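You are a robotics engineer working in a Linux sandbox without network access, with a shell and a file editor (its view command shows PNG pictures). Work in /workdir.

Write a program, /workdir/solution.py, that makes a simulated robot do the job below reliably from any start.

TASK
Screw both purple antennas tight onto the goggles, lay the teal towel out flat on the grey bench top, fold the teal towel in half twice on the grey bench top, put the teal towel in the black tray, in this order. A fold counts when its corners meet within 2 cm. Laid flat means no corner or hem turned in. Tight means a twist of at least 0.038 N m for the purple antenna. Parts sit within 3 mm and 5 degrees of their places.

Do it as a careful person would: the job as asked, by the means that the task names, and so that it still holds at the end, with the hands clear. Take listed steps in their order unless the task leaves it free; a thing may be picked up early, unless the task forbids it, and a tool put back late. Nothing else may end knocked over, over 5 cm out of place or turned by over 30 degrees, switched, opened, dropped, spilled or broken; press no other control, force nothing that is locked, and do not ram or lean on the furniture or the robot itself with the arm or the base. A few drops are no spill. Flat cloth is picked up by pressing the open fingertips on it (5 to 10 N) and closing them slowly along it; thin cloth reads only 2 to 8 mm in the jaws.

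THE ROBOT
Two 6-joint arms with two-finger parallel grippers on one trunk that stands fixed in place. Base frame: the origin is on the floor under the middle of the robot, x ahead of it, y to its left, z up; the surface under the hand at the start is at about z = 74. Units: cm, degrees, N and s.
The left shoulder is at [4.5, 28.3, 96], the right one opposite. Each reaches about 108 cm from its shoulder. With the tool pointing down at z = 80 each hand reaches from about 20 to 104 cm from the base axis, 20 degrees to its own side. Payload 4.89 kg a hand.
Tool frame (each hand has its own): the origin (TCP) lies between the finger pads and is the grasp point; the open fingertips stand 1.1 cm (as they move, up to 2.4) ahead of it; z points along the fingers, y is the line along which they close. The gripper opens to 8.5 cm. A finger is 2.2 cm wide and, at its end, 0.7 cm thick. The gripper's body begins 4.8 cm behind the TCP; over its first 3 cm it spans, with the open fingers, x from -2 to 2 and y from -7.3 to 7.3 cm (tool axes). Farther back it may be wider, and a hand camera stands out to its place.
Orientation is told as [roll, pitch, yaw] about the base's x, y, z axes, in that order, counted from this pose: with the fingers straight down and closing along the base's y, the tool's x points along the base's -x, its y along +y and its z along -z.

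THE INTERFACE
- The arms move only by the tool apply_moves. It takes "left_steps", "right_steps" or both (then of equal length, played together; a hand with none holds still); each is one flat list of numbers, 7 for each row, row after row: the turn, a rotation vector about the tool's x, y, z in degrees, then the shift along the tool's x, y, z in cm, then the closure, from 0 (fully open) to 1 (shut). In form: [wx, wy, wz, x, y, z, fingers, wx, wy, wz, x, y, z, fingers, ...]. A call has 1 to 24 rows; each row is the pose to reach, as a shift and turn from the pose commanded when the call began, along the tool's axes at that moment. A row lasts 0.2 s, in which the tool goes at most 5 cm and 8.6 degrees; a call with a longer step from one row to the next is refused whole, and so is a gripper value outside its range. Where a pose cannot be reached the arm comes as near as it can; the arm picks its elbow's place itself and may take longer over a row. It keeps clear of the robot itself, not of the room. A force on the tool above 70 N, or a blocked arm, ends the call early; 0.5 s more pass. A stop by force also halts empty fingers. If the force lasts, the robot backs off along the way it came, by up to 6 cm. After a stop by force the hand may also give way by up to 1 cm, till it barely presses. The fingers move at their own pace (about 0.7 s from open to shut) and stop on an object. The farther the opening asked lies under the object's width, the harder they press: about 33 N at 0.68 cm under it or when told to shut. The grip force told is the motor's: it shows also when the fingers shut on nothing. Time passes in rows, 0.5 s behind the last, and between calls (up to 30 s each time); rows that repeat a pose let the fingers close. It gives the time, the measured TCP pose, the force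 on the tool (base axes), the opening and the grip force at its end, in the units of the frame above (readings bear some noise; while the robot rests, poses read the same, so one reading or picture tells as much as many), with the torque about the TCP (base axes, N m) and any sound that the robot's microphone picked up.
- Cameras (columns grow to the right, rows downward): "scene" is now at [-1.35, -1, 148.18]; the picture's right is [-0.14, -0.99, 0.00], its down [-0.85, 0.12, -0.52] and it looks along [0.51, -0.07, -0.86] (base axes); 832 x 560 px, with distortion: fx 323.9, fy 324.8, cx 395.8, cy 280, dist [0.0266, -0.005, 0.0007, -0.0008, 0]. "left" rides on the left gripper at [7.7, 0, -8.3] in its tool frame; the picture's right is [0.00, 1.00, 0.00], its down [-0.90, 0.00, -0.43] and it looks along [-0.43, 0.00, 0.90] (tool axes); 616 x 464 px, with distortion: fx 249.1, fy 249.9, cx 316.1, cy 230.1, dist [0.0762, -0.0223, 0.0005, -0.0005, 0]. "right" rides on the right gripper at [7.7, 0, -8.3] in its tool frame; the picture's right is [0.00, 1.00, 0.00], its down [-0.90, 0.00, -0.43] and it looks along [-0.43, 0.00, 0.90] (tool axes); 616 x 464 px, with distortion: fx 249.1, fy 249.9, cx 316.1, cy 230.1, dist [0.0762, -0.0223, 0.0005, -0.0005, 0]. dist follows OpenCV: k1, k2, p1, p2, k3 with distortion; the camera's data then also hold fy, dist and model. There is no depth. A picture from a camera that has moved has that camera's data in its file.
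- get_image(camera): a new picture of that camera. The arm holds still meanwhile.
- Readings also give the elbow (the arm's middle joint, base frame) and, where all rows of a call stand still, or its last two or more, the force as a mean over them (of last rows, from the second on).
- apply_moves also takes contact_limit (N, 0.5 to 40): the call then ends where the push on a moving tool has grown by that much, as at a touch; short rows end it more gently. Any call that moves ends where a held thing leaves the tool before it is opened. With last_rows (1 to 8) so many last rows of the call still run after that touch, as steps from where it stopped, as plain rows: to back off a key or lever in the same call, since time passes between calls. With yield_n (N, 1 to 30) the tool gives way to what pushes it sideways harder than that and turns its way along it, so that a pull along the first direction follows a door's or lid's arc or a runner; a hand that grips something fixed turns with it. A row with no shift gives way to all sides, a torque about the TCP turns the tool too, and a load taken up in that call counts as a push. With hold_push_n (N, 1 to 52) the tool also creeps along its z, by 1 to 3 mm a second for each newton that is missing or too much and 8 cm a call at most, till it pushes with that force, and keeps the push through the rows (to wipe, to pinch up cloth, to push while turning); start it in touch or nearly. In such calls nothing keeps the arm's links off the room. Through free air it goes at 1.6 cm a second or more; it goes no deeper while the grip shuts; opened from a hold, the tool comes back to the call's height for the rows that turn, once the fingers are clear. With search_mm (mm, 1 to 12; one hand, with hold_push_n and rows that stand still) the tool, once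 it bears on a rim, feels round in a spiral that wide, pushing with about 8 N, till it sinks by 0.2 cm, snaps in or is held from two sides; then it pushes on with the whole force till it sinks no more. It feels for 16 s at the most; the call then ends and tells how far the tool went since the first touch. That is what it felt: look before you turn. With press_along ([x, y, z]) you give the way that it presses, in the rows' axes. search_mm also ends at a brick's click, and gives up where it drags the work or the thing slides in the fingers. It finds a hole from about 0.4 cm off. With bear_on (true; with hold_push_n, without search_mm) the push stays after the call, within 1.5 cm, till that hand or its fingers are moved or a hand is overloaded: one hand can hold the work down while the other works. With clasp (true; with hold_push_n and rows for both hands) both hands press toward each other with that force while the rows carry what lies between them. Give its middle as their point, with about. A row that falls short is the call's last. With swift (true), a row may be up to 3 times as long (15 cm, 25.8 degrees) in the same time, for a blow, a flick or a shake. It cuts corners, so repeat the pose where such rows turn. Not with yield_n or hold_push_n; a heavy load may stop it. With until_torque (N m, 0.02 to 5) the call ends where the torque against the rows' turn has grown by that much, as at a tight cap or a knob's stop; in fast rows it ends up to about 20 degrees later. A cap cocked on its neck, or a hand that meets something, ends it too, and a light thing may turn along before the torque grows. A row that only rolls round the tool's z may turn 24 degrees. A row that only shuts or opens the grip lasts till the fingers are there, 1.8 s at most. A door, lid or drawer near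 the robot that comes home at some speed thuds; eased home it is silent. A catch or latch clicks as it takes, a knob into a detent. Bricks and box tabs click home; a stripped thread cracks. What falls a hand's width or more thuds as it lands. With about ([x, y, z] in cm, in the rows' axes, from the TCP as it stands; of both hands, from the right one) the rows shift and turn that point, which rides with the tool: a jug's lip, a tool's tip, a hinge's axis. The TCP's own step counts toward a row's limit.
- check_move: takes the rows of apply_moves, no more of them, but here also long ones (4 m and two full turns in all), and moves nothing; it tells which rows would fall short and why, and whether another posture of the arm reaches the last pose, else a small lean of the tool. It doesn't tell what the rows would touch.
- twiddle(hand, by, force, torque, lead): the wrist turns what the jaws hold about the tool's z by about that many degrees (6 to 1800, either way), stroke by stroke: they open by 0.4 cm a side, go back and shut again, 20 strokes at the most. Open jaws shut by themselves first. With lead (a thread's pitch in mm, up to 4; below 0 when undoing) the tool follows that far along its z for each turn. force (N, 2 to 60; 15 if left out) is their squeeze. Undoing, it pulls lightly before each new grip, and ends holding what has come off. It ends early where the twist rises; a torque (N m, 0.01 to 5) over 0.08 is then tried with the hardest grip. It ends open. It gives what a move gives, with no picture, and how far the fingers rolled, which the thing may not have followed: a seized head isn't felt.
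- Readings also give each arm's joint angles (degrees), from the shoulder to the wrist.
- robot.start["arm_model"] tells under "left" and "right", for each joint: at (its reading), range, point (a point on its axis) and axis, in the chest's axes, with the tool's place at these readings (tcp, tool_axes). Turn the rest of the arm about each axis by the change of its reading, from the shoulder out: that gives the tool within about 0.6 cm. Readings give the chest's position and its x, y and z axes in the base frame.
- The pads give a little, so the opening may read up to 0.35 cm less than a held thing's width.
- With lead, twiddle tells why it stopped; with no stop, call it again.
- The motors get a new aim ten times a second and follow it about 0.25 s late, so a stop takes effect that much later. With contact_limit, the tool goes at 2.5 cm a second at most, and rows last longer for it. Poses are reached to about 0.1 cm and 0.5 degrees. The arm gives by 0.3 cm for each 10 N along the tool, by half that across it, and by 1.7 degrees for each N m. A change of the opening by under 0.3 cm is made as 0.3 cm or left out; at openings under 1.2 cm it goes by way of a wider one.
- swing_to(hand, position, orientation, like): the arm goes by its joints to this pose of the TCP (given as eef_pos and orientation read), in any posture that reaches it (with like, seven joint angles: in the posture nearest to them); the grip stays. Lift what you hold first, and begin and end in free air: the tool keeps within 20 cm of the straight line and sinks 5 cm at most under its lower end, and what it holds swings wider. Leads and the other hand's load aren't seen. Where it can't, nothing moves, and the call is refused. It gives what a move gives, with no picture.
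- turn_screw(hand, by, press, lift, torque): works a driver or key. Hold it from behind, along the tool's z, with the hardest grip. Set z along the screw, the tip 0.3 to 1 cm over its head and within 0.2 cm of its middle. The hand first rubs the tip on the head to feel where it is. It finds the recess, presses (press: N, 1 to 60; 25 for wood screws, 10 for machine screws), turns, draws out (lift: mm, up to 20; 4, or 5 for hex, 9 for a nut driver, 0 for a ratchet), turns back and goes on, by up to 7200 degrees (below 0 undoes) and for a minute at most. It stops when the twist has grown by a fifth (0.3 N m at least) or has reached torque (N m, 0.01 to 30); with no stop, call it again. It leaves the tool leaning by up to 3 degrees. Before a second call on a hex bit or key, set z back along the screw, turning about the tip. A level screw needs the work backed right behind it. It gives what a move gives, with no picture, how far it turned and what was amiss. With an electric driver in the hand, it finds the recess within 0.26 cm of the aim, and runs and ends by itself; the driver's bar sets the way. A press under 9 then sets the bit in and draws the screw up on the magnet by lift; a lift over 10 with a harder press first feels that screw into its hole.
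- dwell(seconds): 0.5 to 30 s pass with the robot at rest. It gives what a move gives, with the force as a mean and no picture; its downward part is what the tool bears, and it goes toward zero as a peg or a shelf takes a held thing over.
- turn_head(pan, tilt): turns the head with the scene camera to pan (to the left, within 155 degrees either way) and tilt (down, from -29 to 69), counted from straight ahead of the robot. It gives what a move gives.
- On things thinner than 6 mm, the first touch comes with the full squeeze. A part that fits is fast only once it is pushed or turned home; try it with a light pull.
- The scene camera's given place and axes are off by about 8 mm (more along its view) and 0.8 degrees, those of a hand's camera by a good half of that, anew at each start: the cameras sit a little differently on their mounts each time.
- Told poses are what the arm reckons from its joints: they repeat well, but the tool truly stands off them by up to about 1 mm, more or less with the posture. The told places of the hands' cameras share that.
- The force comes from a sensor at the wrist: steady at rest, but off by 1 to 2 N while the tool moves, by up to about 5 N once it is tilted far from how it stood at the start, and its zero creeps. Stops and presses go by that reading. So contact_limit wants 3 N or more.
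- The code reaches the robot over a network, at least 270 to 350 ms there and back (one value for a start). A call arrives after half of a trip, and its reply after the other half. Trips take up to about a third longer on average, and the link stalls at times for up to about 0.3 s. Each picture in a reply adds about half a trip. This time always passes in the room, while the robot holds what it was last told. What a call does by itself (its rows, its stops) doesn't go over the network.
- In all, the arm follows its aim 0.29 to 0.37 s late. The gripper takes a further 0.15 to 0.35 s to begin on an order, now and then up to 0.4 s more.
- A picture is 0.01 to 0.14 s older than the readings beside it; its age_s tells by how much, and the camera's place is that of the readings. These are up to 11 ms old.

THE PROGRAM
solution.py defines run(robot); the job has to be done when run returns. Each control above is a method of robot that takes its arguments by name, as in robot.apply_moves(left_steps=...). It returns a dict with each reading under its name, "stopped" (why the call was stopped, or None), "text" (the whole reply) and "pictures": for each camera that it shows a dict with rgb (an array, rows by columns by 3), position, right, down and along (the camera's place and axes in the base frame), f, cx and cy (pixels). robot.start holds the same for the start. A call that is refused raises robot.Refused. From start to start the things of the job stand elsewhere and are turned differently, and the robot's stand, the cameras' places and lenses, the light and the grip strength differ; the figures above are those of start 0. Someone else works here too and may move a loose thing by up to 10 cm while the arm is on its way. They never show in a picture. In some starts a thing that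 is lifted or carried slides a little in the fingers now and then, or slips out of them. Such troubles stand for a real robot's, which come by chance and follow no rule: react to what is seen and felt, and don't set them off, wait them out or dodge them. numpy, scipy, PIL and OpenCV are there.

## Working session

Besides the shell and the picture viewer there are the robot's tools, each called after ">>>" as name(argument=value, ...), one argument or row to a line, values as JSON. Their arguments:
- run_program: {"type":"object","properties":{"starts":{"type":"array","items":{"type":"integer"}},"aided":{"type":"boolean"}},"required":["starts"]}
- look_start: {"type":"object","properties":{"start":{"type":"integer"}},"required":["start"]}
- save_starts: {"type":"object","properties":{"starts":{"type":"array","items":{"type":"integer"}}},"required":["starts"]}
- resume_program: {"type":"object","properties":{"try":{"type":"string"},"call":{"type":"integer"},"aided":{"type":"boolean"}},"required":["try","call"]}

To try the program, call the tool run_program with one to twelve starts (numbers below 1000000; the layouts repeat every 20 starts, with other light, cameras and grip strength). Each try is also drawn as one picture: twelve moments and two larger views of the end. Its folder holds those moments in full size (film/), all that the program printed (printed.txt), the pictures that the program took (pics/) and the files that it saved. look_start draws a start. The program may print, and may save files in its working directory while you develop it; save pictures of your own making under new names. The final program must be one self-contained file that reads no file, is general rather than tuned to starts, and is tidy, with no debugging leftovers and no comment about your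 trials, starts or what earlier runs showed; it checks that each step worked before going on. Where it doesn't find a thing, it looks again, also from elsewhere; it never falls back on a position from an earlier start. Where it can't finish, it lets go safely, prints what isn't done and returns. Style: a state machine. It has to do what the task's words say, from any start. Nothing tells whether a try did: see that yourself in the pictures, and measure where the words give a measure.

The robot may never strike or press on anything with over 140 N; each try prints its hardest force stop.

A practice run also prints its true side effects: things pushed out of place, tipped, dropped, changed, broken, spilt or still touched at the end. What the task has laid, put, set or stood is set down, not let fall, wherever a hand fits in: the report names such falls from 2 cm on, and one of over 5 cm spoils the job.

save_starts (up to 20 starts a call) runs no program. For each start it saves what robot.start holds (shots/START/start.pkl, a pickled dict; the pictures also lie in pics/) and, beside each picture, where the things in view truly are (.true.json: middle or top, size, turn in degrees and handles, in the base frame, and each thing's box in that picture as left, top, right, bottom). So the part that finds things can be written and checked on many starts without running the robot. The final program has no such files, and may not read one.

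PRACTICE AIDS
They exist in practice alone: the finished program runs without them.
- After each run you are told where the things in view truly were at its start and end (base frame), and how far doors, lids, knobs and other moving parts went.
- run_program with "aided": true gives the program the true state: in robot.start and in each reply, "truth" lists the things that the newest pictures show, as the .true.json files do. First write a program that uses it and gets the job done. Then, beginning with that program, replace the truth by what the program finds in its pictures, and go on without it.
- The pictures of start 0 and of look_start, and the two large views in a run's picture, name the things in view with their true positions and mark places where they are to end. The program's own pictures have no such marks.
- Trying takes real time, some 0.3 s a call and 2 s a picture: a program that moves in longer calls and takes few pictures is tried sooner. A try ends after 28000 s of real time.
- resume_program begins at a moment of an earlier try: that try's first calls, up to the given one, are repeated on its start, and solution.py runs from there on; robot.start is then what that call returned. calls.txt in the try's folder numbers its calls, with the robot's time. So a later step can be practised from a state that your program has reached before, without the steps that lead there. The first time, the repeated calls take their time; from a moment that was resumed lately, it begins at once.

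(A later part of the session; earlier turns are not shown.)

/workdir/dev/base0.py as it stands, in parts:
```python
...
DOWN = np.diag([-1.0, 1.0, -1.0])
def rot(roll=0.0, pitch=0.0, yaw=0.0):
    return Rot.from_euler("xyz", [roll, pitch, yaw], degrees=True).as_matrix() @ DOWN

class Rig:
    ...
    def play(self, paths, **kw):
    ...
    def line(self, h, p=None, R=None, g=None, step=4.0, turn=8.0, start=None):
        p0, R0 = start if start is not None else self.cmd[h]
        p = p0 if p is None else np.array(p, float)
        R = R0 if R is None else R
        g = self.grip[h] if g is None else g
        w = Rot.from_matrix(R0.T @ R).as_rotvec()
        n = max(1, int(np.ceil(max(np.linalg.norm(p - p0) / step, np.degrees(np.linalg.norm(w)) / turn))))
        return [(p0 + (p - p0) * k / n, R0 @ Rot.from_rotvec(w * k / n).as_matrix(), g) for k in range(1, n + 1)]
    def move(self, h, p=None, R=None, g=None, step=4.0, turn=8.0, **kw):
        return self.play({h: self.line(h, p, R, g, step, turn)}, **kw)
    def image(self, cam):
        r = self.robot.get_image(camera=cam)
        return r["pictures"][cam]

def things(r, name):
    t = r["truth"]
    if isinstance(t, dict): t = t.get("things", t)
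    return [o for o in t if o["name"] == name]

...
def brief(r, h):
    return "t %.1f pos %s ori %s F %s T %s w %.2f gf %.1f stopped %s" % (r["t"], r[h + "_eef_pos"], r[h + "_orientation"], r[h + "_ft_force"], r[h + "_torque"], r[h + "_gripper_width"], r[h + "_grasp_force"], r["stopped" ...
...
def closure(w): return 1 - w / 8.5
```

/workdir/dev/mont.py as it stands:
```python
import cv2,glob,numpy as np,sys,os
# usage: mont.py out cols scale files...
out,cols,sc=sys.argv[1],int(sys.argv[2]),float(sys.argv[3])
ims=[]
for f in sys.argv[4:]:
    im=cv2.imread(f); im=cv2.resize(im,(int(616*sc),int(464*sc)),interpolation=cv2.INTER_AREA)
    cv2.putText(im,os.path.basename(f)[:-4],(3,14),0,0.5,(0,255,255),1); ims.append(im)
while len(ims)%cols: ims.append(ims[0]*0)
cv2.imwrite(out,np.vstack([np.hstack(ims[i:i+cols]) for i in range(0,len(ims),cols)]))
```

View /workdir/v/a.png

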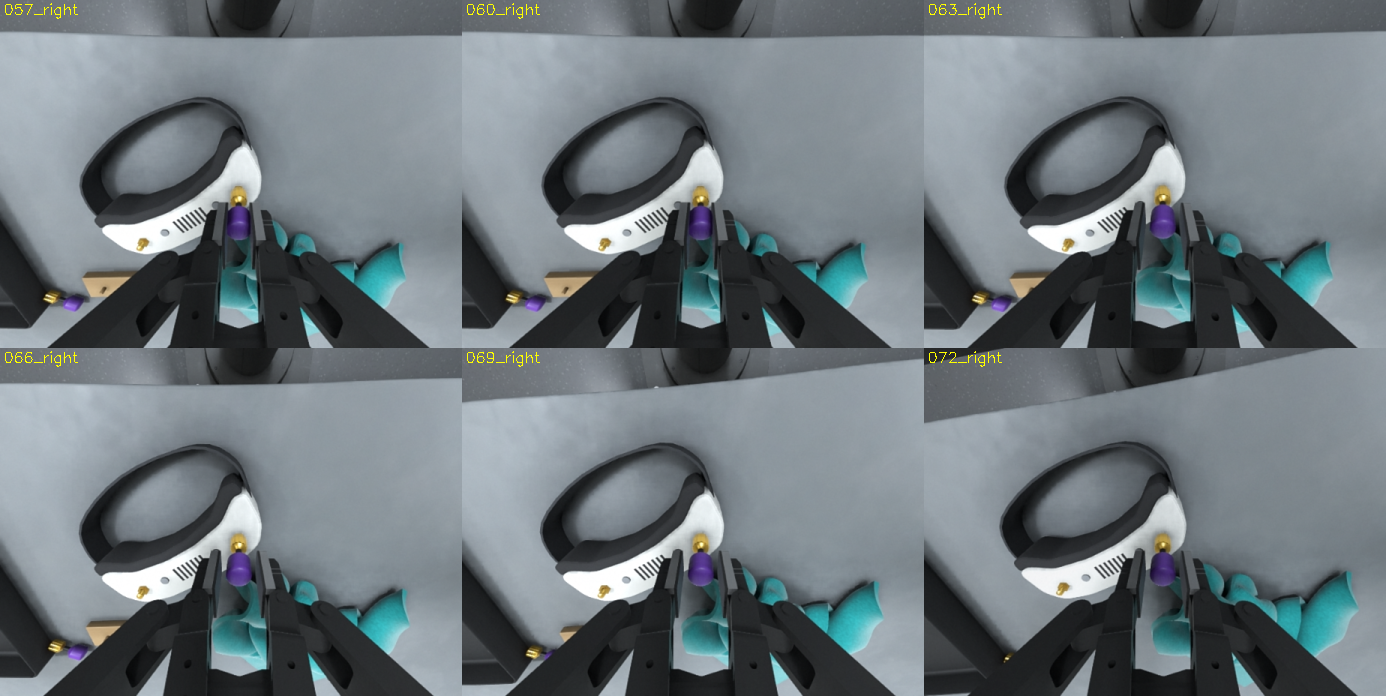

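>>> resume_program(
  try="004_start0",
  call=52,
  aided=true,
)

```text
start 0: the program ran to its end; ended at 201 s after 16 calls; force stops 0; side effects: none; picture: runs/005_start0/film.png
truly, at the start (base frame, cm): video goggles middle [31.5, -10.3, 76.6], turned 123.0 degrees; purple antenna middle [56.8, -22.8, 74.8], turned 45.0 degrees; purple antenna middle [51.7, -28.4, 74.8], turned 152.0 degrees; teal towel middle [47.5, 4.2, 76.1], its own corners [[45.8, 6.1, 74.3], [38.9, -5.5, 74.7], [64.9, 5.4, 74.3], [40.1, 15.3, 75.2]], 32% lying open; grey bench top top [54.9, 26.0, 74.0], turned -90.0 degrees; black tray top [38.9, -41.8, 74.4], turned -90.0 degrees; antenna holder middle [48.9, -19.0, 74.9], turned -90.0 degrees; black tray middle [38.9, -41.8, 75.7], turned -90.0 degrees
truly, at the end (base frame, cm): video goggles middle [30.7, -10.2, 76.6], turned 116.0 degrees; purple antenna middle [31.3, -3.8, 80.7], turned 39.0 degrees; purple antenna middle [51.7, -28.4, 74.8], turned 152.0 degrees; teal towel middle [47.5, 4.2, 76.1], its own corners [[45.8, 6.1, 74.3], [38.9, -5.5, 74.7], [64.9, 5.4, 74.3], [40.1, 15.3, 75.2]], 32% lying open; grey bench top top [54.9, 26.0, 74.0], turned -90.0 degrees; black tray top [38.9, -41.8, 74.4], turned -90.0 degrees; antenna holder middle [48.9, -19.0, 74.9], turned -90.0 degrees; black tray middle [38.9, -41.8, 75.7], turned -90.0 degrees
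zero t 173.0 pos [31.33, -3.87, 83.41] ori [-0.1, -0.9, -4.5] F [-0.5, 0.1, -0.1] T [0.0, -0.08, 0.0] w 2.52 gf 0.1 [] [([31.3, -3.9, 80.7], 42.0), ([30.8, -10.3, 76.6], 117.0)]
grip t 174.8 pos [31.33, -3.87, 83.42] ori [-0.1, -0.9, -4.5] F [-0.7, 0.2, 0.3] T [-0.03, -0.1, 0.0] w 1.63 gf 32. [] [([31.3, -3.9, 80.7], 42.0), ([30.8, -10.3, 76.6], 117.0)]
zero t 178.7 pos [31.33, -3.87, 83.41] ori [-0.1, -0.9, -4.5] F [-0.7, 0.2, 0.3] T [-0.01, -0.09, -0.01] w 1.63 gf  [] [([31.3, -3.9, 80.7], 42.0), ([30.8, -10.3, 76.6], 117.0)]
turn t 179.8 pos [31.34, -3.87, 83.41] ori [-0.1, -0.9, -4.9] F [-0.1, 0.2, -0.3] T [0.01, -0.05, 0.07] w 1.63 gf 3 [] [([31.3, -3.8, 80.7], 41.0), ([30.8, -10.3, 76.6], 117.0)]
  dwell t 182.6 pos [31.34, -3.87, 83.41] ori [-0.1, -0.9, -5.0] F [-0.5, 0.3, 0.0] T [-0.01, -0.11, 0.04] w 1.63 gf 3 [] [([31.3, -3.8, 80.7], 41.0), ([30.8, -10.3, 76.6], 117.0)]
turn t 183.8 pos [31.34, -3.87, 83.41] ori [-0.1, -0.9, -5.8] F [0.0, -0.3, 0.0] T [0.06, -0.03, 0.07] w 1.63 gf 32 [] [([31.3, -3.8, 80.7], 41.0), ([30.8, -10.3, 76.6], 117.0)]
  dwell t 186.6 pos [31.34, -3.87, 83.41] ori [-0.1, -0.9, -5.8] F [-0.3, 0.3, -0.1] T [-0.01, -0.06, 0.03] w 1.63 gf  [] [([31.3, -3.8, 80.7], 41.0), ([30.8, -10.3, 76.6], 117.0)]
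turn t 187.7 pos [31.34, -3.87, 83.41] ori [-0.1, -0.9, -6.2] F [0.4, -0.3, 0.3] T [0.06, 0.04, 0.07] w 1.63 gf 32. [] [([31.3, -3.8, 80.7], 40.0), ([30.7, -10.3, 76.6], 116.0)]
  dwell t 190.5 pos [31.34, -3.87, 83.41] ori [-0.1, -0.9, -6.2] F [0.3, -0.3, -0.1] T [0.06, 0.01, 0.04] w 1.63 gf 32 [] [([31.3, -3.8, 80.7], 40.0), ([30.7, -10.3, 76.6], 116.0)]
turn t 191.6 pos [31.35, -3.87, 83.41] ori [-0.1, -0.9, -7.3] F [0.1, 0.2, 0.1] T [0.0, -0.05, 0.04] w 1.63 gf 32.9 [] [([31.3, -3.8, 80.7], 39.0), ([30.7, -10.2, 76.6], 116.0)]
  dwell t 194.5 pos [31.35, -3.87, 83.41] ori [-0.1, -0.9, -7.3] F [0.2, -0.2, -0.1] T [0.07, -0.03, 0.02] w 1.63 gf 3 [] [([31.3, -3.8, 80.7], 39.0), ([30.7, -10.2, 76.6], 116.0)]
turn t 195.6 pos [31.35, -3.87, 83.41] ori [-0.1, -0.9, -7.7] F [-0.2, -0.2, 0.0] T [0.03, -0.06, 0.07] w 1.63 gf 3 [] [([31.3, -3.8, 80.7], 39.0), ([30.7, -10.2, 76.6], 116.0)]
  dwell t 198.4 pos [31.35, -3.87, 83.41] ori [-0.1, -0.9, -7.7] F [-0.2, -0.1, 0.2] T [0.02, -0.05, 0.04] w 1.63 gf 3 [] [([31.3, -3.8, 80.7], 39.0), ([30.7, -10.2, 76.6], 116.0)]
```

```bash
cd /workdir; cat >> dev/base0.py <<'EOF'
def tw(r):
    t = things(r, "teal towel")
    return (t[0]["own_corners"], t[0]["lies_open"], t[0]["top_z"]) if t else None
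def tip(w): return 1.1 + 1.3 * (1 - (w / 8.5) ** 2)
def pinch(g, pts, w=3.5, push=7):
    """pts: {hand: (xy, yaw)}"""
    g.play({h: g.line(h, [p[0], p[1], 84], rot(0, 0, y), g=closure(w)) for h, (p, y) in pts.items()})
    g.play({h: g.line(h, [p[0], p[1], 74 + tip(w) + 1.0], step=2.5) for h, (p, y) in pts.items()})
    r = g.play({h: [(g.cmd[h][0], g.cmd[h][1], closure(w))] * 6 for h in pts}, hold_push_n=push)
    for h in pts: print("pressed", brief(r, h)[:130])
    r = g.play({h: [(g.cmd[h][0], g.cmd[h][1], c) for c in list(np.linspace(closure(w), 1, 9)[1:]) + [1, 1]] for h in pts}, hold_push_n=push)
    for h in pts: print("closed", brief(r, h)[:130])
    return r
def wrap(a, m=360): return (a + m / 2) % m - m / 2
EOF
cat > dev/e5.py <<'EOF'
def run(robot):
    g = Rig(robot); H = "left"
    t = things(robot.start, "teal towel")[0]
    c = np.array(t["centre"]); C = np.array(t["own_corners"])
    g.play({H: g.line(H, [c[0] + 0, c[1], 92], rot(0, 10, 0)), "right": g.line("right", [50, -35, 105], rot())})
    g.image(H)
    k = np.argmax(np.linalg.norm(C[:, :2] - c[:2], axis=1))
    d = (c - C[k])[:2]; d /= np.linalg.norm(d)
    p = C[k][:2] + 2.5 * d
    yaw = wrap(np.degrees(np.arctan2(d[1], d[0])), 180)
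    pinch(g, {H: (p, yaw)})
    g.image(H)
    r = g.move(H, g.cmd[H][0] + [0, 0, 4], step=1); print(brief(r, H), tw(r)); g.image(H)
    r = g.move(H, [p[0], 25, 124], step=3); print(brief(r, H), tw(r)); g.image("scene")
    r = g.move("right", [p[0], -10, 100], rot(70, 0, 0) @ Rot.from_euler("z", -90, degrees=True).as_matrix()); print(brief(r, "right"), tw(r)); g.image("right")
    r = g.move("right", [50, -30, 105], rot())
    r = g.move(H, [p[0], 5, 116], step=3); print(tw(r))
    r = g.move(H, [p[0], 45, 80], step=2); print(tw(r))
    r = g.move(H, [p[0], 53, 77.2], step=2); print(tw(r))
    r = g.move(H, g=0.3)
    r = g.move(H, [p[0] + 5, 30, 105], rot(0, 15, 0)); print(tw(r)); g.image(H); g.image("scene")
EOF
cat dev/base0.py dev/e5.py > solution.py
```

```text
(no output)
```

>>> run_program(
  starts=[0,1,2,3],
  aided=true,
)

```text
start 0: the program ran to its end; ended at 46 s after 22 calls; force stops 0; side effects: none; picture: runs/006_start0/film.png
truly, at the start (base frame, cm): video goggles middle [31.5, -10.3, 76.6], turned 123.0 degrees; purple antenna middle [56.8, -22.8, 74.8], turned 45.0 degrees; purple antenna middle [51.7, -28.4, 74.8], turned 152.0 degrees; teal towel middle [47.5, 4.2, 76.1], its own corners [[45.8, 6.1, 74.3], [38.9, -5.5, 74.7], [64.9, 5.4, 74.3], [40.1, 15.3, 75.2]], 32% lying open; grey bench top top [54.9, 26.0, 74.0], turned -90.0 degrees; black tray top [38.9, -41.8, 74.4], turned -90.0 degrees; antenna holder middle [48.9, -19.0, 74.9], turned -90.0 degrees; black tray middle [38.9, -41.8, 75.7], turned -90.0 degrees
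truly, at the end (base frame, cm): video goggles middle [31.5, -10.3, 76.6], turned 123.0 degrees; purple antenna middle [56.8, -22.8, 74.8], turned 45.0 degrees; purple antenna middle [51.7, -28.4, 74.8], turned 152.0 degrees; teal towel middle [58.8, 29.8, 75.5], its own corners [[54.4, 23.1, 74.3], [69.3, 13.9, 74.4], [62.9, 55.3, 75.4], [65.8, 28.9, 74.3]], 40% lying open; grey bench top top [54.9, 26.0, 74.0], turned -90.0 degrees; black tray top [38.9, -41.8, 74.4], turned -90.0 degrees; antenna holder middle [48.9, -19.0, 74.9], turned -90.0 degrees; black tray middle [38.9, -41.8, 75.7], turned -90.0 degrees
pressed t 8.4 pos [62.46, 5.2, 76.59] ori [0.1, -0.1, 4.1] F [-1.5, 0.9, 6.7] T [0.03, 0.09, -0.01] w 3.55 gf 0.8 stopped None
closed t 12.6 pos [62.49, 5.21, 76.7] ori [-0.2, 0.1, 4.2] F [0.1, 0.4, 7.9] T [0.0, -0.02, -0.01] w 0.40 gf 33.4 stopped None
t 14.7 pos [62.38, 5.22, 80.32] ori [-0.2, 0.3, 4.2] F [0.1, -0.4, -0.8] T [0.02, 0.02, 0.0] w 0.40 gf 32.9 stopped None ([[45.8, 6.1, 74.3], [38.9, -5.5, 74.7], [64.8, 5.4, 78.5], [41.5, 16.6, 76.5]], 0.32, 81.2)
t 19.4 pos [62.31, 24.88, 123.7] ori [0.0, -0.1, 3.7] F [-0.2, -0.1, -1.1] T [0.01, -0.05, 0.01] w 0.40 gf 33.1 stopped None ([[56.5, 17.1, 74.3], [60.0, 37.3, 83.5], [64.8, 25.0, 121.9], [60.2, 35.3, 97.7]], 0.12, 122.0)
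t 23.5 pos [62.45, -10.05, 100.02] ori [0.0, -70.3, 90.0] F [-0.9, -1.0, 1.2] T [-0.04, -0.04, -0.12] w 8.52 gf 0.0 stopped None ([[51.2, 22.9, 74.3], [61.3, 31.2, 82.2], [64.7, 25.0, 121.9], [60.1, 31.1, 96.3]], 0.11, 122.0)
([[54.1, 21.8, 74.3], [67.8, 7.7, 75.1], [64.7, 5.1, 113.8], [66.1, 5.6, 88.3]], 0.13, 113.9)
([[54.1, 22.1, 74.3], [68.7, 6.4, 74.4], [64.9, 45.2, 78.1], [65.4, 22.3, 74.3]], 0.37, 78.8)
([[54.4, 23.1, 74.3], [69.3, 13.9, 74.4], [65.0, 53.2, 75.4], [65.7, 28.9, 74.3]], 0.39, 78.7)
([[54.4, 23.1, 74.3], [69.3, 13.9, 74.4], [62.9, 55.3, 75.4], [65.8, 28.9, 74.3]], 0.4, 78.6)

start 1: the program ran to its end; ended at 52 s after 22 calls; force stops 0; side effects: none; picture: runs/006_start1/film.png
truly, at the start (base frame, cm): video goggles middle [41.7, -35.2, 76.6], turned 88.0 degrees; purple antenna middle [50.4, -43.4, 74.8], turned 168.0 degrees; purple antenna middle [33.3, -27.5, 74.8], turned -95.0 degrees; teal towel middle [51.1, -10.5, 76.5], its own corners [[49.5, -8.0, 74.3], [43.7, -19.6, 74.9], [57.8, -6.9, 74.3], [43.0, 0.7, 74.3]], 24% lying open; grey bench top top [59.9, 11.0, 74.0], turned -90.0 degrees; black tray top [43.9, -56.8, 74.4], turned -90.0 degrees; antenna holder middle [53.9, -34.0, 74.9], turned -90.0 degrees; black tray middle [43.9, -56.8, 75.7], turned -90.0 degrees
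truly, at the end (base frame, cm): video goggles middle [41.7, -35.2, 76.6], turned 88.0 degrees; purple antenna middle [50.4, -43.4, 74.8], turned 168.0 degrees; purple antenna middle [33.3, -27.5, 74.8], turned -95.0 degrees; teal towel middle [43.9, 30.7, 75.4], its own corners [[46.5, 24.9, 74.8], [50.3, 27.1, 74.3], [41.4, 31.7, 75.1], [41.9, 54.2, 74.3]], 35% lying open; grey bench top top [59.9, 11.0, 74.0], turned -90.0 degrees; black tray top [43.9, -56.8, 74.4], turned -90.0 degrees; antenna holder middle [53.9, -34.0, 74.9], turned -90.0 degrees; black tray middle [43.9, -56.8, 75.7], turned -90.0 degrees
pressed t 9.0 pos [44.49, -1.31, 76.69] ori [0.3, 0.2, -54.1] F [0.6, 0.2, 5.4] T [0.05, -0.03, 0.0] w 3.51 gf 0.2 stopped None
closed t 18.4 pos [44.59, -1.26, 76.8] ori [0.1, 0.0, -53.9] F [1.4, 1.8, 7.1] T [0.04, -0.09, 0.01] w 0.40 gf 5.9 stopped None
t 20.7 pos [44.44, -1.27, 80.47] ori [-0.1, 0.1, -54.0] F [0.6, -0.6, -0.5] T [0.09, 0.05, -0.02] w 0.40 gf 5.8 stopped None ([[49.5, -8.0, 74.3], [43.7, -19.6, 74.9], [57.9, -6.9, 74.3], [43.1, 0.6, 79.3]], 0.23, 82.2)
t 25.7 pos [44.51, 24.98, 123.75] ori [-0.1, 0.1, -54.0] F [-0.2, 0.1, -1.3] T [0.01, -0.04, -0.01] w 0.40 gf 5.4 stopped None ([[46.9, 33.4, 80.4], [49.5, 15.7, 74.3], [43.7, 26.1, 99.2], [43.2, 26.9, 122.6]], 0.15, 122.6)
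t 30.0 pos [44.45, -10.03, 100.05] ori [-0.7, -70.1, 90.5] F [0.1, -1.0, -2.0] T [0.42, -0.06, 0.05] w 8.51 gf 0.0 stopped None ([[47.5, 29.6, 80.0], [49.5, 15.7, 74.3], [43.1, 25.0, 99.2], [43.2, 26.8, 122.6]], 0.15, 122.6)
([[47.1, 13.9, 74.8], [50.0, 17.8, 74.3], [43.2, 6.5, 91.2], [43.1, 6.8, 114.6]], 0.2, 114.6)
([[46.8, 17.0, 74.8], [50.5, 19.4, 74.3], [41.7, 23.8, 75.3], [43.1, 46.8, 78.5]], 0.34, 78.5)
([[46.5, 24.9, 74.8], [50.3, 27.1, 74.3], [41.4, 31.9, 75.3], [43.2, 54.7, 75.9]], 0.34, 78.1)
([[46.5, 24.9, 74.8], [50.3, 27.1, 74.3], [41.4, 31.7, 75.1], [41.9, 54.2, 74.3]], 0.35, 78.1)

start 2: the program ran to its end; ended at 47 s after 22 calls; force stops 0; side effects: none; picture: runs/006_start2/film.png
truly, at the start (base frame, cm): video goggles middle [49.7, -9.7, 76.6], turned -178.0 degrees; purple antenna middle [64.6, -17.9, 74.8], turned 125.0 degrees; purple antenna middle [64.9, -11.2, 75.5], turned -130.0 degrees; teal towel middle [53.7, 11.9, 76.6], its own corners [[51.4, 15.5, 74.3], [46.9, 2.2, 74.9], [61.7, 16.2, 74.9], [45.5, 23.1, 74.3]], 24% lying open; grey bench top top [69.9, 31.0, 74.0], turned -90.0 degrees; black tray top [53.9, -36.8, 74.4], turned -90.0 degrees; black tray middle [53.9, -36.8, 75.7], turned -90.0 degrees; antenna holder middle [62.3, -10.2, 74.9], turned -90.0 degrees
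truly, at the end (base frame, cm): video goggles middle [49.7, -9.7, 76.6], turned -178.0 degrees; purple antenna middle [64.6, -17.9, 74.8], turned 125.0 degrees; purple antenna middle [64.9, -11.2, 75.5], turned -130.0 degrees; teal towel middle [46.4, 29.7, 75.2], its own corners [[52.4, 17.6, 74.9], [46.1, 23.7, 74.3], [45.8, 35.3, 74.3], [44.7, 54.5, 74.5]], 44% lying open; grey bench top top [69.9, 31.0, 74.0], turned -90.0 degrees; black tray top [53.9, -36.8, 74.4], turned -90.0 degrees; black tray middle [53.9, -36.8, 75.7], turned -90.0 degrees; antenna holder middle [62.3, -10.2, 74.9], turned -90.0 degrees
pressed t 8.5 pos [46.97, 21.01, 76.59] ori [0.2, -0.2, -53.6] F [0.9, -0.4, 5.7] T [0.05, -0.07, 0.0] w 3.52 gf 1.4 stopped None
closed t 13.3 pos [47.03, 21.11, 76.74] ori [0.2, 0.1, -54.0] F [0.6, 0.6, 7.3] T [0.05, -0.09, -0.01] w 0.32 gf 26.6 stopped None
t 15.7 pos [46.98, 21.08, 80.48] ori [-0.1, 0.3, -54.0] F [0.3, 0.0, -0.4] T [-0.02, 0.06, -0.03] w 0.28 gf 25.8 stopped None ([[51.3, 15.6, 74.3], [46.9, 2.2, 74.9], [62.8, 16.6, 75.0], [45.5, 23.0, 79.3]], 0.24, 82.1)
t 20.2 pos [46.95, 25.18, 123.75] ori [-0.1, 0.3, -54.0] F [0.1, 0.0, -1.1] T [0.01, 0.03, -0.03] w 0.28 gf 25.4 stopped None ([[48.4, 38.9, 82.0], [48.0, 17.1, 74.3], [44.1, 35.2, 98.3], [45.6, 27.2, 122.5]], 0.16, 122.5)
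t 24.5 pos [46.97, -10.0, 100.05] ori [-0.7, -70.3, 90.5] F [0.3, -2.7, -1.3] T [0.28, 0.06, 0.08] w 8.53 gf 0.0 stopped None ([[53.6, 26.2, 80.5], [47.0, 17.4, 74.3], [42.5, 30.2, 97.6], [45.5, 27.1, 122.5]], 0.13, 122.5)
([[53.5, 11.1, 75.0], [47.0, 17.3, 74.3], [44.0, 9.2, 89.1], [45.6, 7.0, 114.6]], 0.19, 114.6)
([[53.3, 11.6, 74.7], [46.9, 17.6, 74.3], [45.7, 27.8, 74.3], [45.4, 46.9, 78.5]], 0.42, 78.5)
([[52.4, 17.6, 74.8], [46.1, 23.7, 74.3], [45.8, 35.4, 74.3], [45.4, 55.0, 75.7]], 0.43, 77.8)
([[52.4, 17.6, 74.9], [46.1, 23.7, 74.3], [45.8, 35.3, 74.3], [44.7, 54.5, 74.5]], 0.44, 77.7)

start 3: the program ran to its end; ended at 52 s after 22 calls; force stops 0; side effects: none; picture: runs/006_start3/film.png
truly, at the start (base frame, cm): video goggles middle [45.1, -24.2, 76.6], turned 64.0 degrees; purple antenna middle [64.5, -30.9, 74.8], turned -63.0 degrees; purple antenna middle [68.3, -25.8, 74.8], turned 150.0 degrees; teal towel middle [61.2, -1.1, 76.6], its own corners [[60.4, 1.2, 74.3], [52.7, -9.6, 74.7], [68.4, -9.6, 74.8], [55.0, 10.9, 76.0]], 23% lying open; grey bench top top [64.9, 16.0, 74.0], turned -90.0 degrees; black tray top [48.9, -51.8, 74.4], turned -90.0 degrees; antenna holder middle [58.9, -29.0, 74.9], turned -90.0 degrees; black tray middle [48.9, -51.8, 75.7], turned -90.0 degrees
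truly, at the end (base frame, cm): video goggles middle [45.1, -24.2, 76.6], turned 64.0 degrees; purple antenna middle [64.5, -30.9, 74.8], turned -63.0 degrees; purple antenna middle [68.3, -25.8, 74.8], turned 150.0 degrees; teal towel middle [56.6, 29.5, 75.1], its own corners [[61.9, 16.9, 74.6], [60.0, 16.7, 74.3], [53.1, 42.4, 74.3], [56.2, 55.4, 74.7]], 46% lying open; grey bench top top [64.9, 16.0, 74.0], turned -90.0 degrees; black tray top [48.9, -51.8, 74.4], turned -90.0 degrees; antenna holder middle [58.9, -29.0, 74.9], turned -90.0 degrees; black tray middle [48.9, -51.8, 75.7], turned -90.0 degrees
pressed t 8.9 pos [56.23, 8.66, 76.56] ori [0.5, -0.3, -62.4] F [-1.1, 0.7, 6.8] T [0.2, -0.18, 0.04] w 3.52 gf 0.6 stopped None
closed t 18.1 pos [56.3, 8.67, 76.69] ori [0.4, -0.1, -62.6] F [0.6, 0.3, 6.4] T [0.0, -0.04, -0.01] w 0.43 gf 6.1 stopped None
t 20.6 pos [56.17, 8.68, 80.33] ori [0.2, 0.0, -62.6] F [-0.1, 0.5, 0.1] T [-0.05, -0.03, -0.02] w 0.43 gf 6.1 stopped None ([[60.4, 1.2, 74.3], [52.7, -9.6, 74.7], [68.5, -9.5, 74.8], [54.9, 10.9, 79.7]], 0.23, 83.0)
t 25.3 pos [56.31, 25.04, 123.61] ori [0.2, 0.0, -62.6] F [0.0, -0.1, -1.4] T [0.04, 0.0, -0.02] w 0.43 gf 5.5 stopped None ([[62.4, 27.0, 82.5], [58.8, 18.1, 74.3], [50.1, 30.2, 102.3], [55.0, 27.3, 122.9]], 0.12, 124.2)
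t 29.6 pos [56.12, -10.0, 99.97] ori [-0.4, -69.9, 90.3] F [0.3, 0.0, -0.4] T [0.13, 0.07, 0.04] w 8.52 gf 0.0 stopped None ([[61.9, 27.3, 82.3], [59.4, 18.0, 74.3], [49.2, 28.3, 102.3], [55.1, 27.3, 122.9]], 0.12, 124.2)
([[61.9, 9.2, 74.9], [60.2, 15.8, 74.3], [50.6, 9.6, 94.0], [55.0, 7.3, 115.0]], 0.15, 116.2)
([[62.1, 10.2, 75.5], [60.2, 15.8, 74.3], [53.0, 34.7, 74.3], [54.8, 47.2, 78.9]], 0.39, 80.2)
([[61.9, 16.9, 74.6], [60.0, 16.7, 74.3], [53.1, 42.4, 74.3], [54.7, 55.2, 76.1]], 0.44, 77.4)
([[61.9, 16.9, 74.6], [60.0, 16.7, 74.3], [53.1, 42.4, 74.3], [56.2, 55.4, 74.7]], 0.46, 77.2)
```

```bash
cd /workdir; ls -ld --time-style=full-iso runs/*; python3 dev/mont.py v/a.png 4 0.62 $(for r in runs/006* runs/007*; do ls $r/pics/*.png | tail -n +4; echo $r/pics/000_scene.png; done)
```

```text
drwxr-xr-x 4 agent agent 4096 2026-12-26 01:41:45.879313387 +0000 runs/002_start0
drwxr-xr-x 4 agent agent 4096 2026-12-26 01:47:13.447327203 +0000 runs/003_start0
drwxr-xr-x 4 agent agent 4096 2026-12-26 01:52:48.311341327 +0000 runs/004_start0
drwxr-xr-x 4 agent agent 4096 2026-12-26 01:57:19.727352775 +0000 runs/005_start0
drwxr-xr-x 4 agent agent 4096 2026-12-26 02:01:23.139363042 +0000 runs/006_start0
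drwxr-xr-x 4 agent agent 4096 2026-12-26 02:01:34.871363537 +0000 runs/006_start1
drwxr-xr-x 4 agent agent 4096 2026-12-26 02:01:33.151363464 +0000 runs/006_start2
drwxr-xr-x 4 agent agent 4096 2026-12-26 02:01:44.827363957 +0000 runs/006_start3ls: cannot access 'runs/007*/pics/*.png': No such file or directory
[ WARN:0@0.387] global loadsave.cpp:275 findDecoder imread_('runs/007*/pics/000_scene.png'): can't open/read file: check file path/integrity
Traceback (most recent call last):
  File "/workdir/dev/mont.py", line 6, in <module>
    im=cv2.imread(f); im=cv2.resize(im,(int(616*sc),int(464*sc)),interpolation=cv2.INTER_AREA)
                         ~~~~~~~~~~^^^^^^^^^^^^^^^^^^^^^^^^^^^^^^^^^^^^^^^^^^^^^^^^^^^^^^^^^^^
cv2.error: OpenCV(4.12.0) /io/opencv/modules/imgproc/src/resize.cpp:4208: error: (-215:Assertion failed) !ssize.empty() in function 'resize'
```

View /workdir/v/a.png

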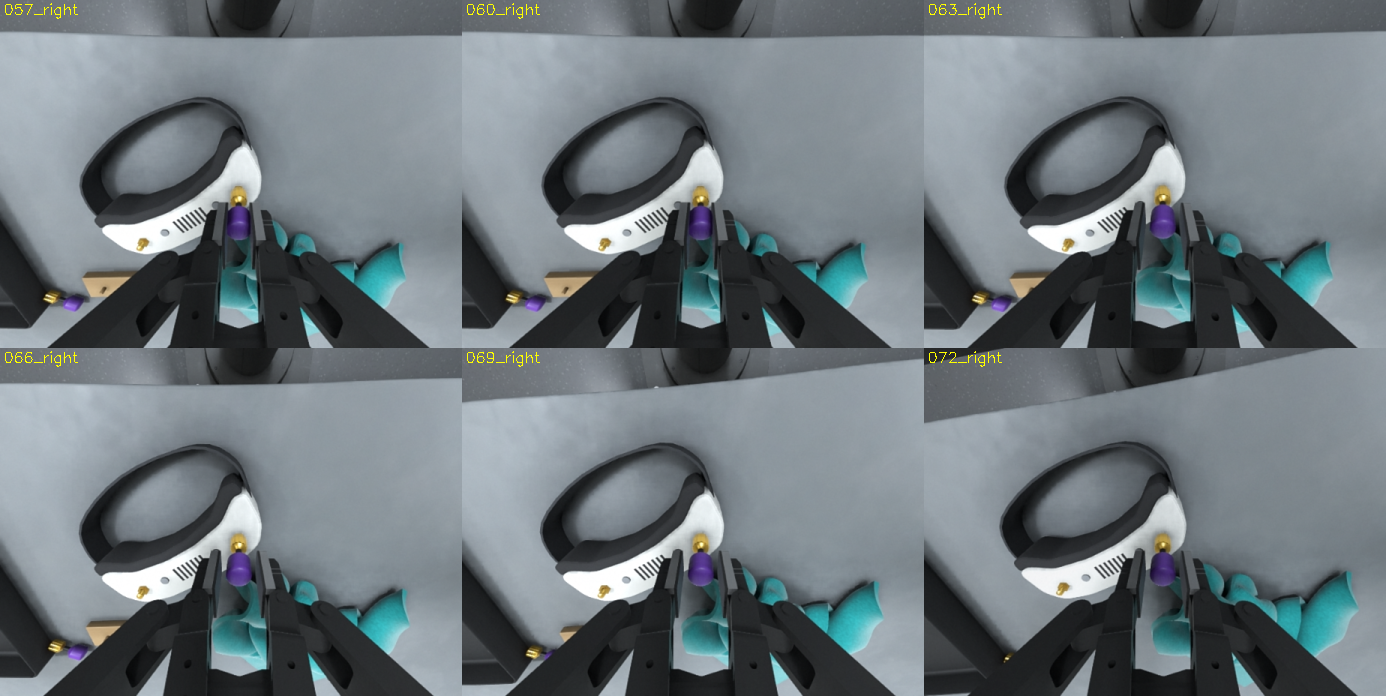

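```bash
cd /workdir; python3 dev/mont.py v/a.png 4 0.62 $(for r in runs/006_start0 runs/006_start1; do ls $r/pics/*.png | tail -n +4; echo $r/pics/000_scene.png; done)
```

```text
(no output)
```

View /workdir/v/a.png

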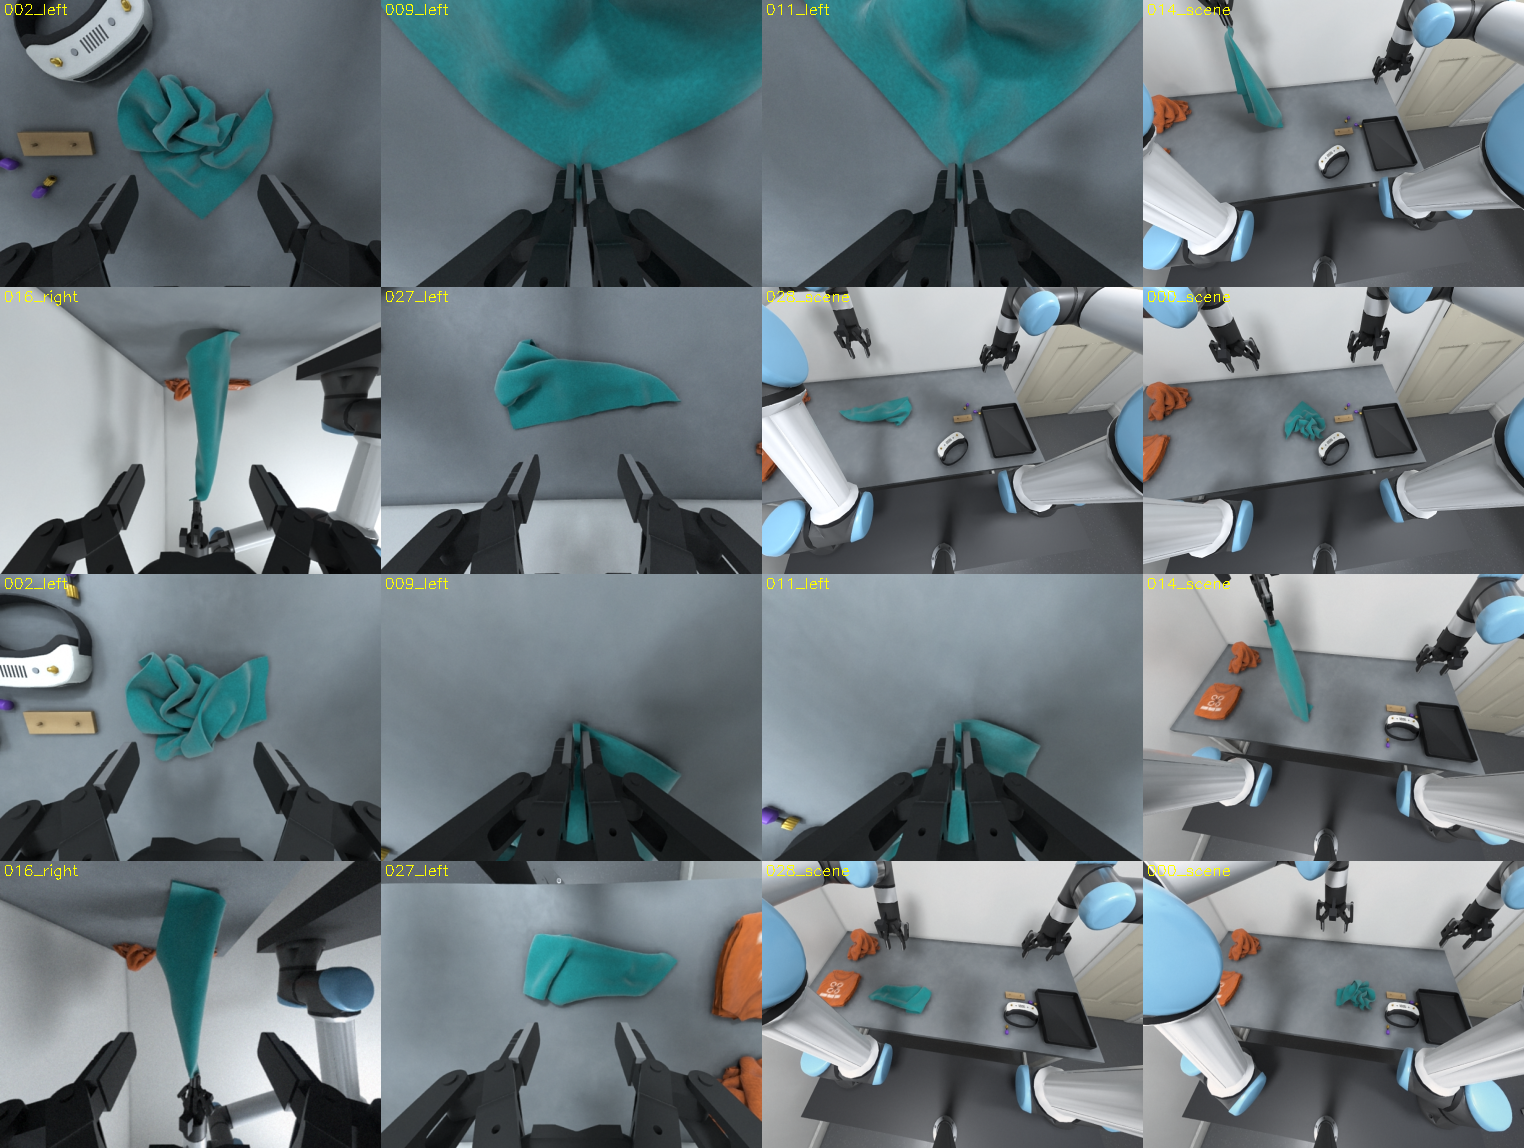

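```bash
cd /workdir; cat >> dev/base0.py <<'EOF'
def split(R):
    M = R @ DOWN
    tilt = Rot.align_vectors([M[:, 2]], [[0, 0, 1]])[0]
    Y = tilt.inv().as_matrix() @ M
    return np.degrees(np.arctan2(Y[1, 0], Y[0, 0])), tilt.as_rotvec()
def heading(h, p):
    s = 1 if h == "left" else -1
    dx, dy = p[0] - 6, p[1] - 42 * s
    return np.degrees(np.arctan2(dy, dx) + s * np.arcsin(min(1, 13.4 / np.hypot(dx, dy))))
def _line(self, h, p=None, R=None, g=None, step=4.0, turn=8.0, start=None):
    p0, R0 = start if start is not None else self.cmd[h]
    p = p0 if p is None else np.array(p, float)
    R = R0 if R is None else R
    g = self.grip[h] if g is None else g
    (y0, t0), (y1, t1) = split(R0), split(R)
    y0 = heading(h, p0) + wrap(y0 - heading(h, p0)); y1 = heading(h, p) + wrap(y1 - heading(h, p))
    ang = np.hypot(y1 - y0, np.degrees(np.linalg.norm(t1 - t0))) * 1.04
    n = max(1, int(np.ceil(max(np.linalg.norm(p - p0) / step, ang / turn))))
    return [(p0 + (p - p0) * k / n, Rot.from_rotvec(t0 + (t1 - t0) * k / n).as_matrix() @ rot(0, 0, y0 + (y1 - y0) * k / n), g) for k in range(1, n + 1)]
Rig.line = _line
def via(g, h, pts, step=3.0):
    out = []; st = g.cmd[h]
    for q in pts:
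        seg = g.line(h, q, None, step=step, start=st); out += seg; st = seg[-1][:2]
    return out
def both(g, goals, step=4.0, **kw):
    n = max(len(g.line(h, p, R, step=step)) for h, (p, R) in goals.items())
    paths = {}
    for h, (p, R) in goals.items():
        L = np.linalg.norm(np.array(p) - g.cmd[h][0])
        paths[h] = g.line(h, p, R, step=max(1e-3, L / n * 1.0001))
    return g.play(paths, **kw)
EOF
cat > dev/e6.py <<'EOF'
def run(robot):
    g = Rig(robot); L, Rr = "left", "right"
    t = things(robot.start, "teal towel")[0]; b = things(robot.start, "grey bench top")[0]["top"]
    c = np.array(t["centre"]); C = np.array(t["own_corners"])
    k = np.argmax(np.linalg.norm(C[:, :2] - c[:2], axis=1))
    d = (c - C[k])[:2]; d /= np.linalg.norm(d)
    p = C[k][:2] + 2.0 * d
    yaw = np.degrees(np.arctan2(d[1], d[0])); fin = -90
    if abs(yaw) > 140: yaw = wrap(yaw + 180); fin = 90
    g.move(Rr, [45, -35, 100], rot())
    pinch(g, {L: (p, yaw)})
    x0 = b[0] - 12; y0 = b[1] - 20
    g.move(L, [p[0], p[1] + 4, 100], step=4)
    r = g.move(L, [x0, y0, 131], rot(0, 0, fin), step=4); print(brief(r, L)[:120], tw(r))
    g.last = robot.dwell(seconds=1); g.image("scene"); print(tw(g.last))
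    r = g.play({L: via(g, L, [[x0, y0 + 8, 124], [x0, y0 + 40, 102]])}); print(brief(r, L)[:120], tw(r)); g.image("scene")
    C = np.array(tw(r)[0]); q = C[(k + 2) % 4]
    g.move(Rr, [q[0], q[1] - 2, 90], rot(0, 0, 90)); g.image(Rr)
    pinch(g, {Rr: (q[:2] + [0, 2.0], 90)}); g.image(Rr)
    ym = y0 + 22
    r = both(g, {L: ([x0 - 6, ym + 21, 104], None), Rr: ([x0 - 6, ym - 21, 104], None)}); print(tw(r)); g.image("scene")
    for s in (22, 23, 23.5, 24, 24.5, 25):
        r = both(g, {L: ([x0 - 6, ym + s, 104], None), Rr: ([x0 - 6, ym - s, 104], None)})
        print(s, r["left_ft_force"], r["right_ft_force"], r["left_gripper_width"], r["right_gripper_width"], tw(r))
        if r["right_ft_force"][1] - r["left_ft_force"][1] > 8: break
    g.image("scene")
    s -= 0.7
    r = both(g, {L: ([x0 + 18, ym + s, 101], None), Rr: ([x0 + 18, ym - s, 101], None)}); print(brief(r, Rr)[:120], tw(r))
    r = g.play({h: via(g, h, [[x0 + 14, ym + e * s, 95], [x0 - 6, ym + e * s, 80], [x0 - 12, ym + e * s, 77.3]], 2.5) for h, e in ((L, 1), (Rr, -1))}); print(tw(r))
    g.play({h: g.line(h, g=0.5) for h in (L, Rr)})
    r = both(g, {L: ([x0 - 12, ym + s, 90], None), Rr: ([x0 - 12, ym - s, 90], None)})
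    g.grip[L] = 0
    r = both(g, {L: ([x0 + 5, ym, 108], rot(0, 15, 0)), Rr: ([45, -35, 100], rot())}); print(tw(r)); g.image(L); g.image("scene")
EOF
cat dev/base0.py dev/e6.py > solution.py
```

```text
(no output)
```

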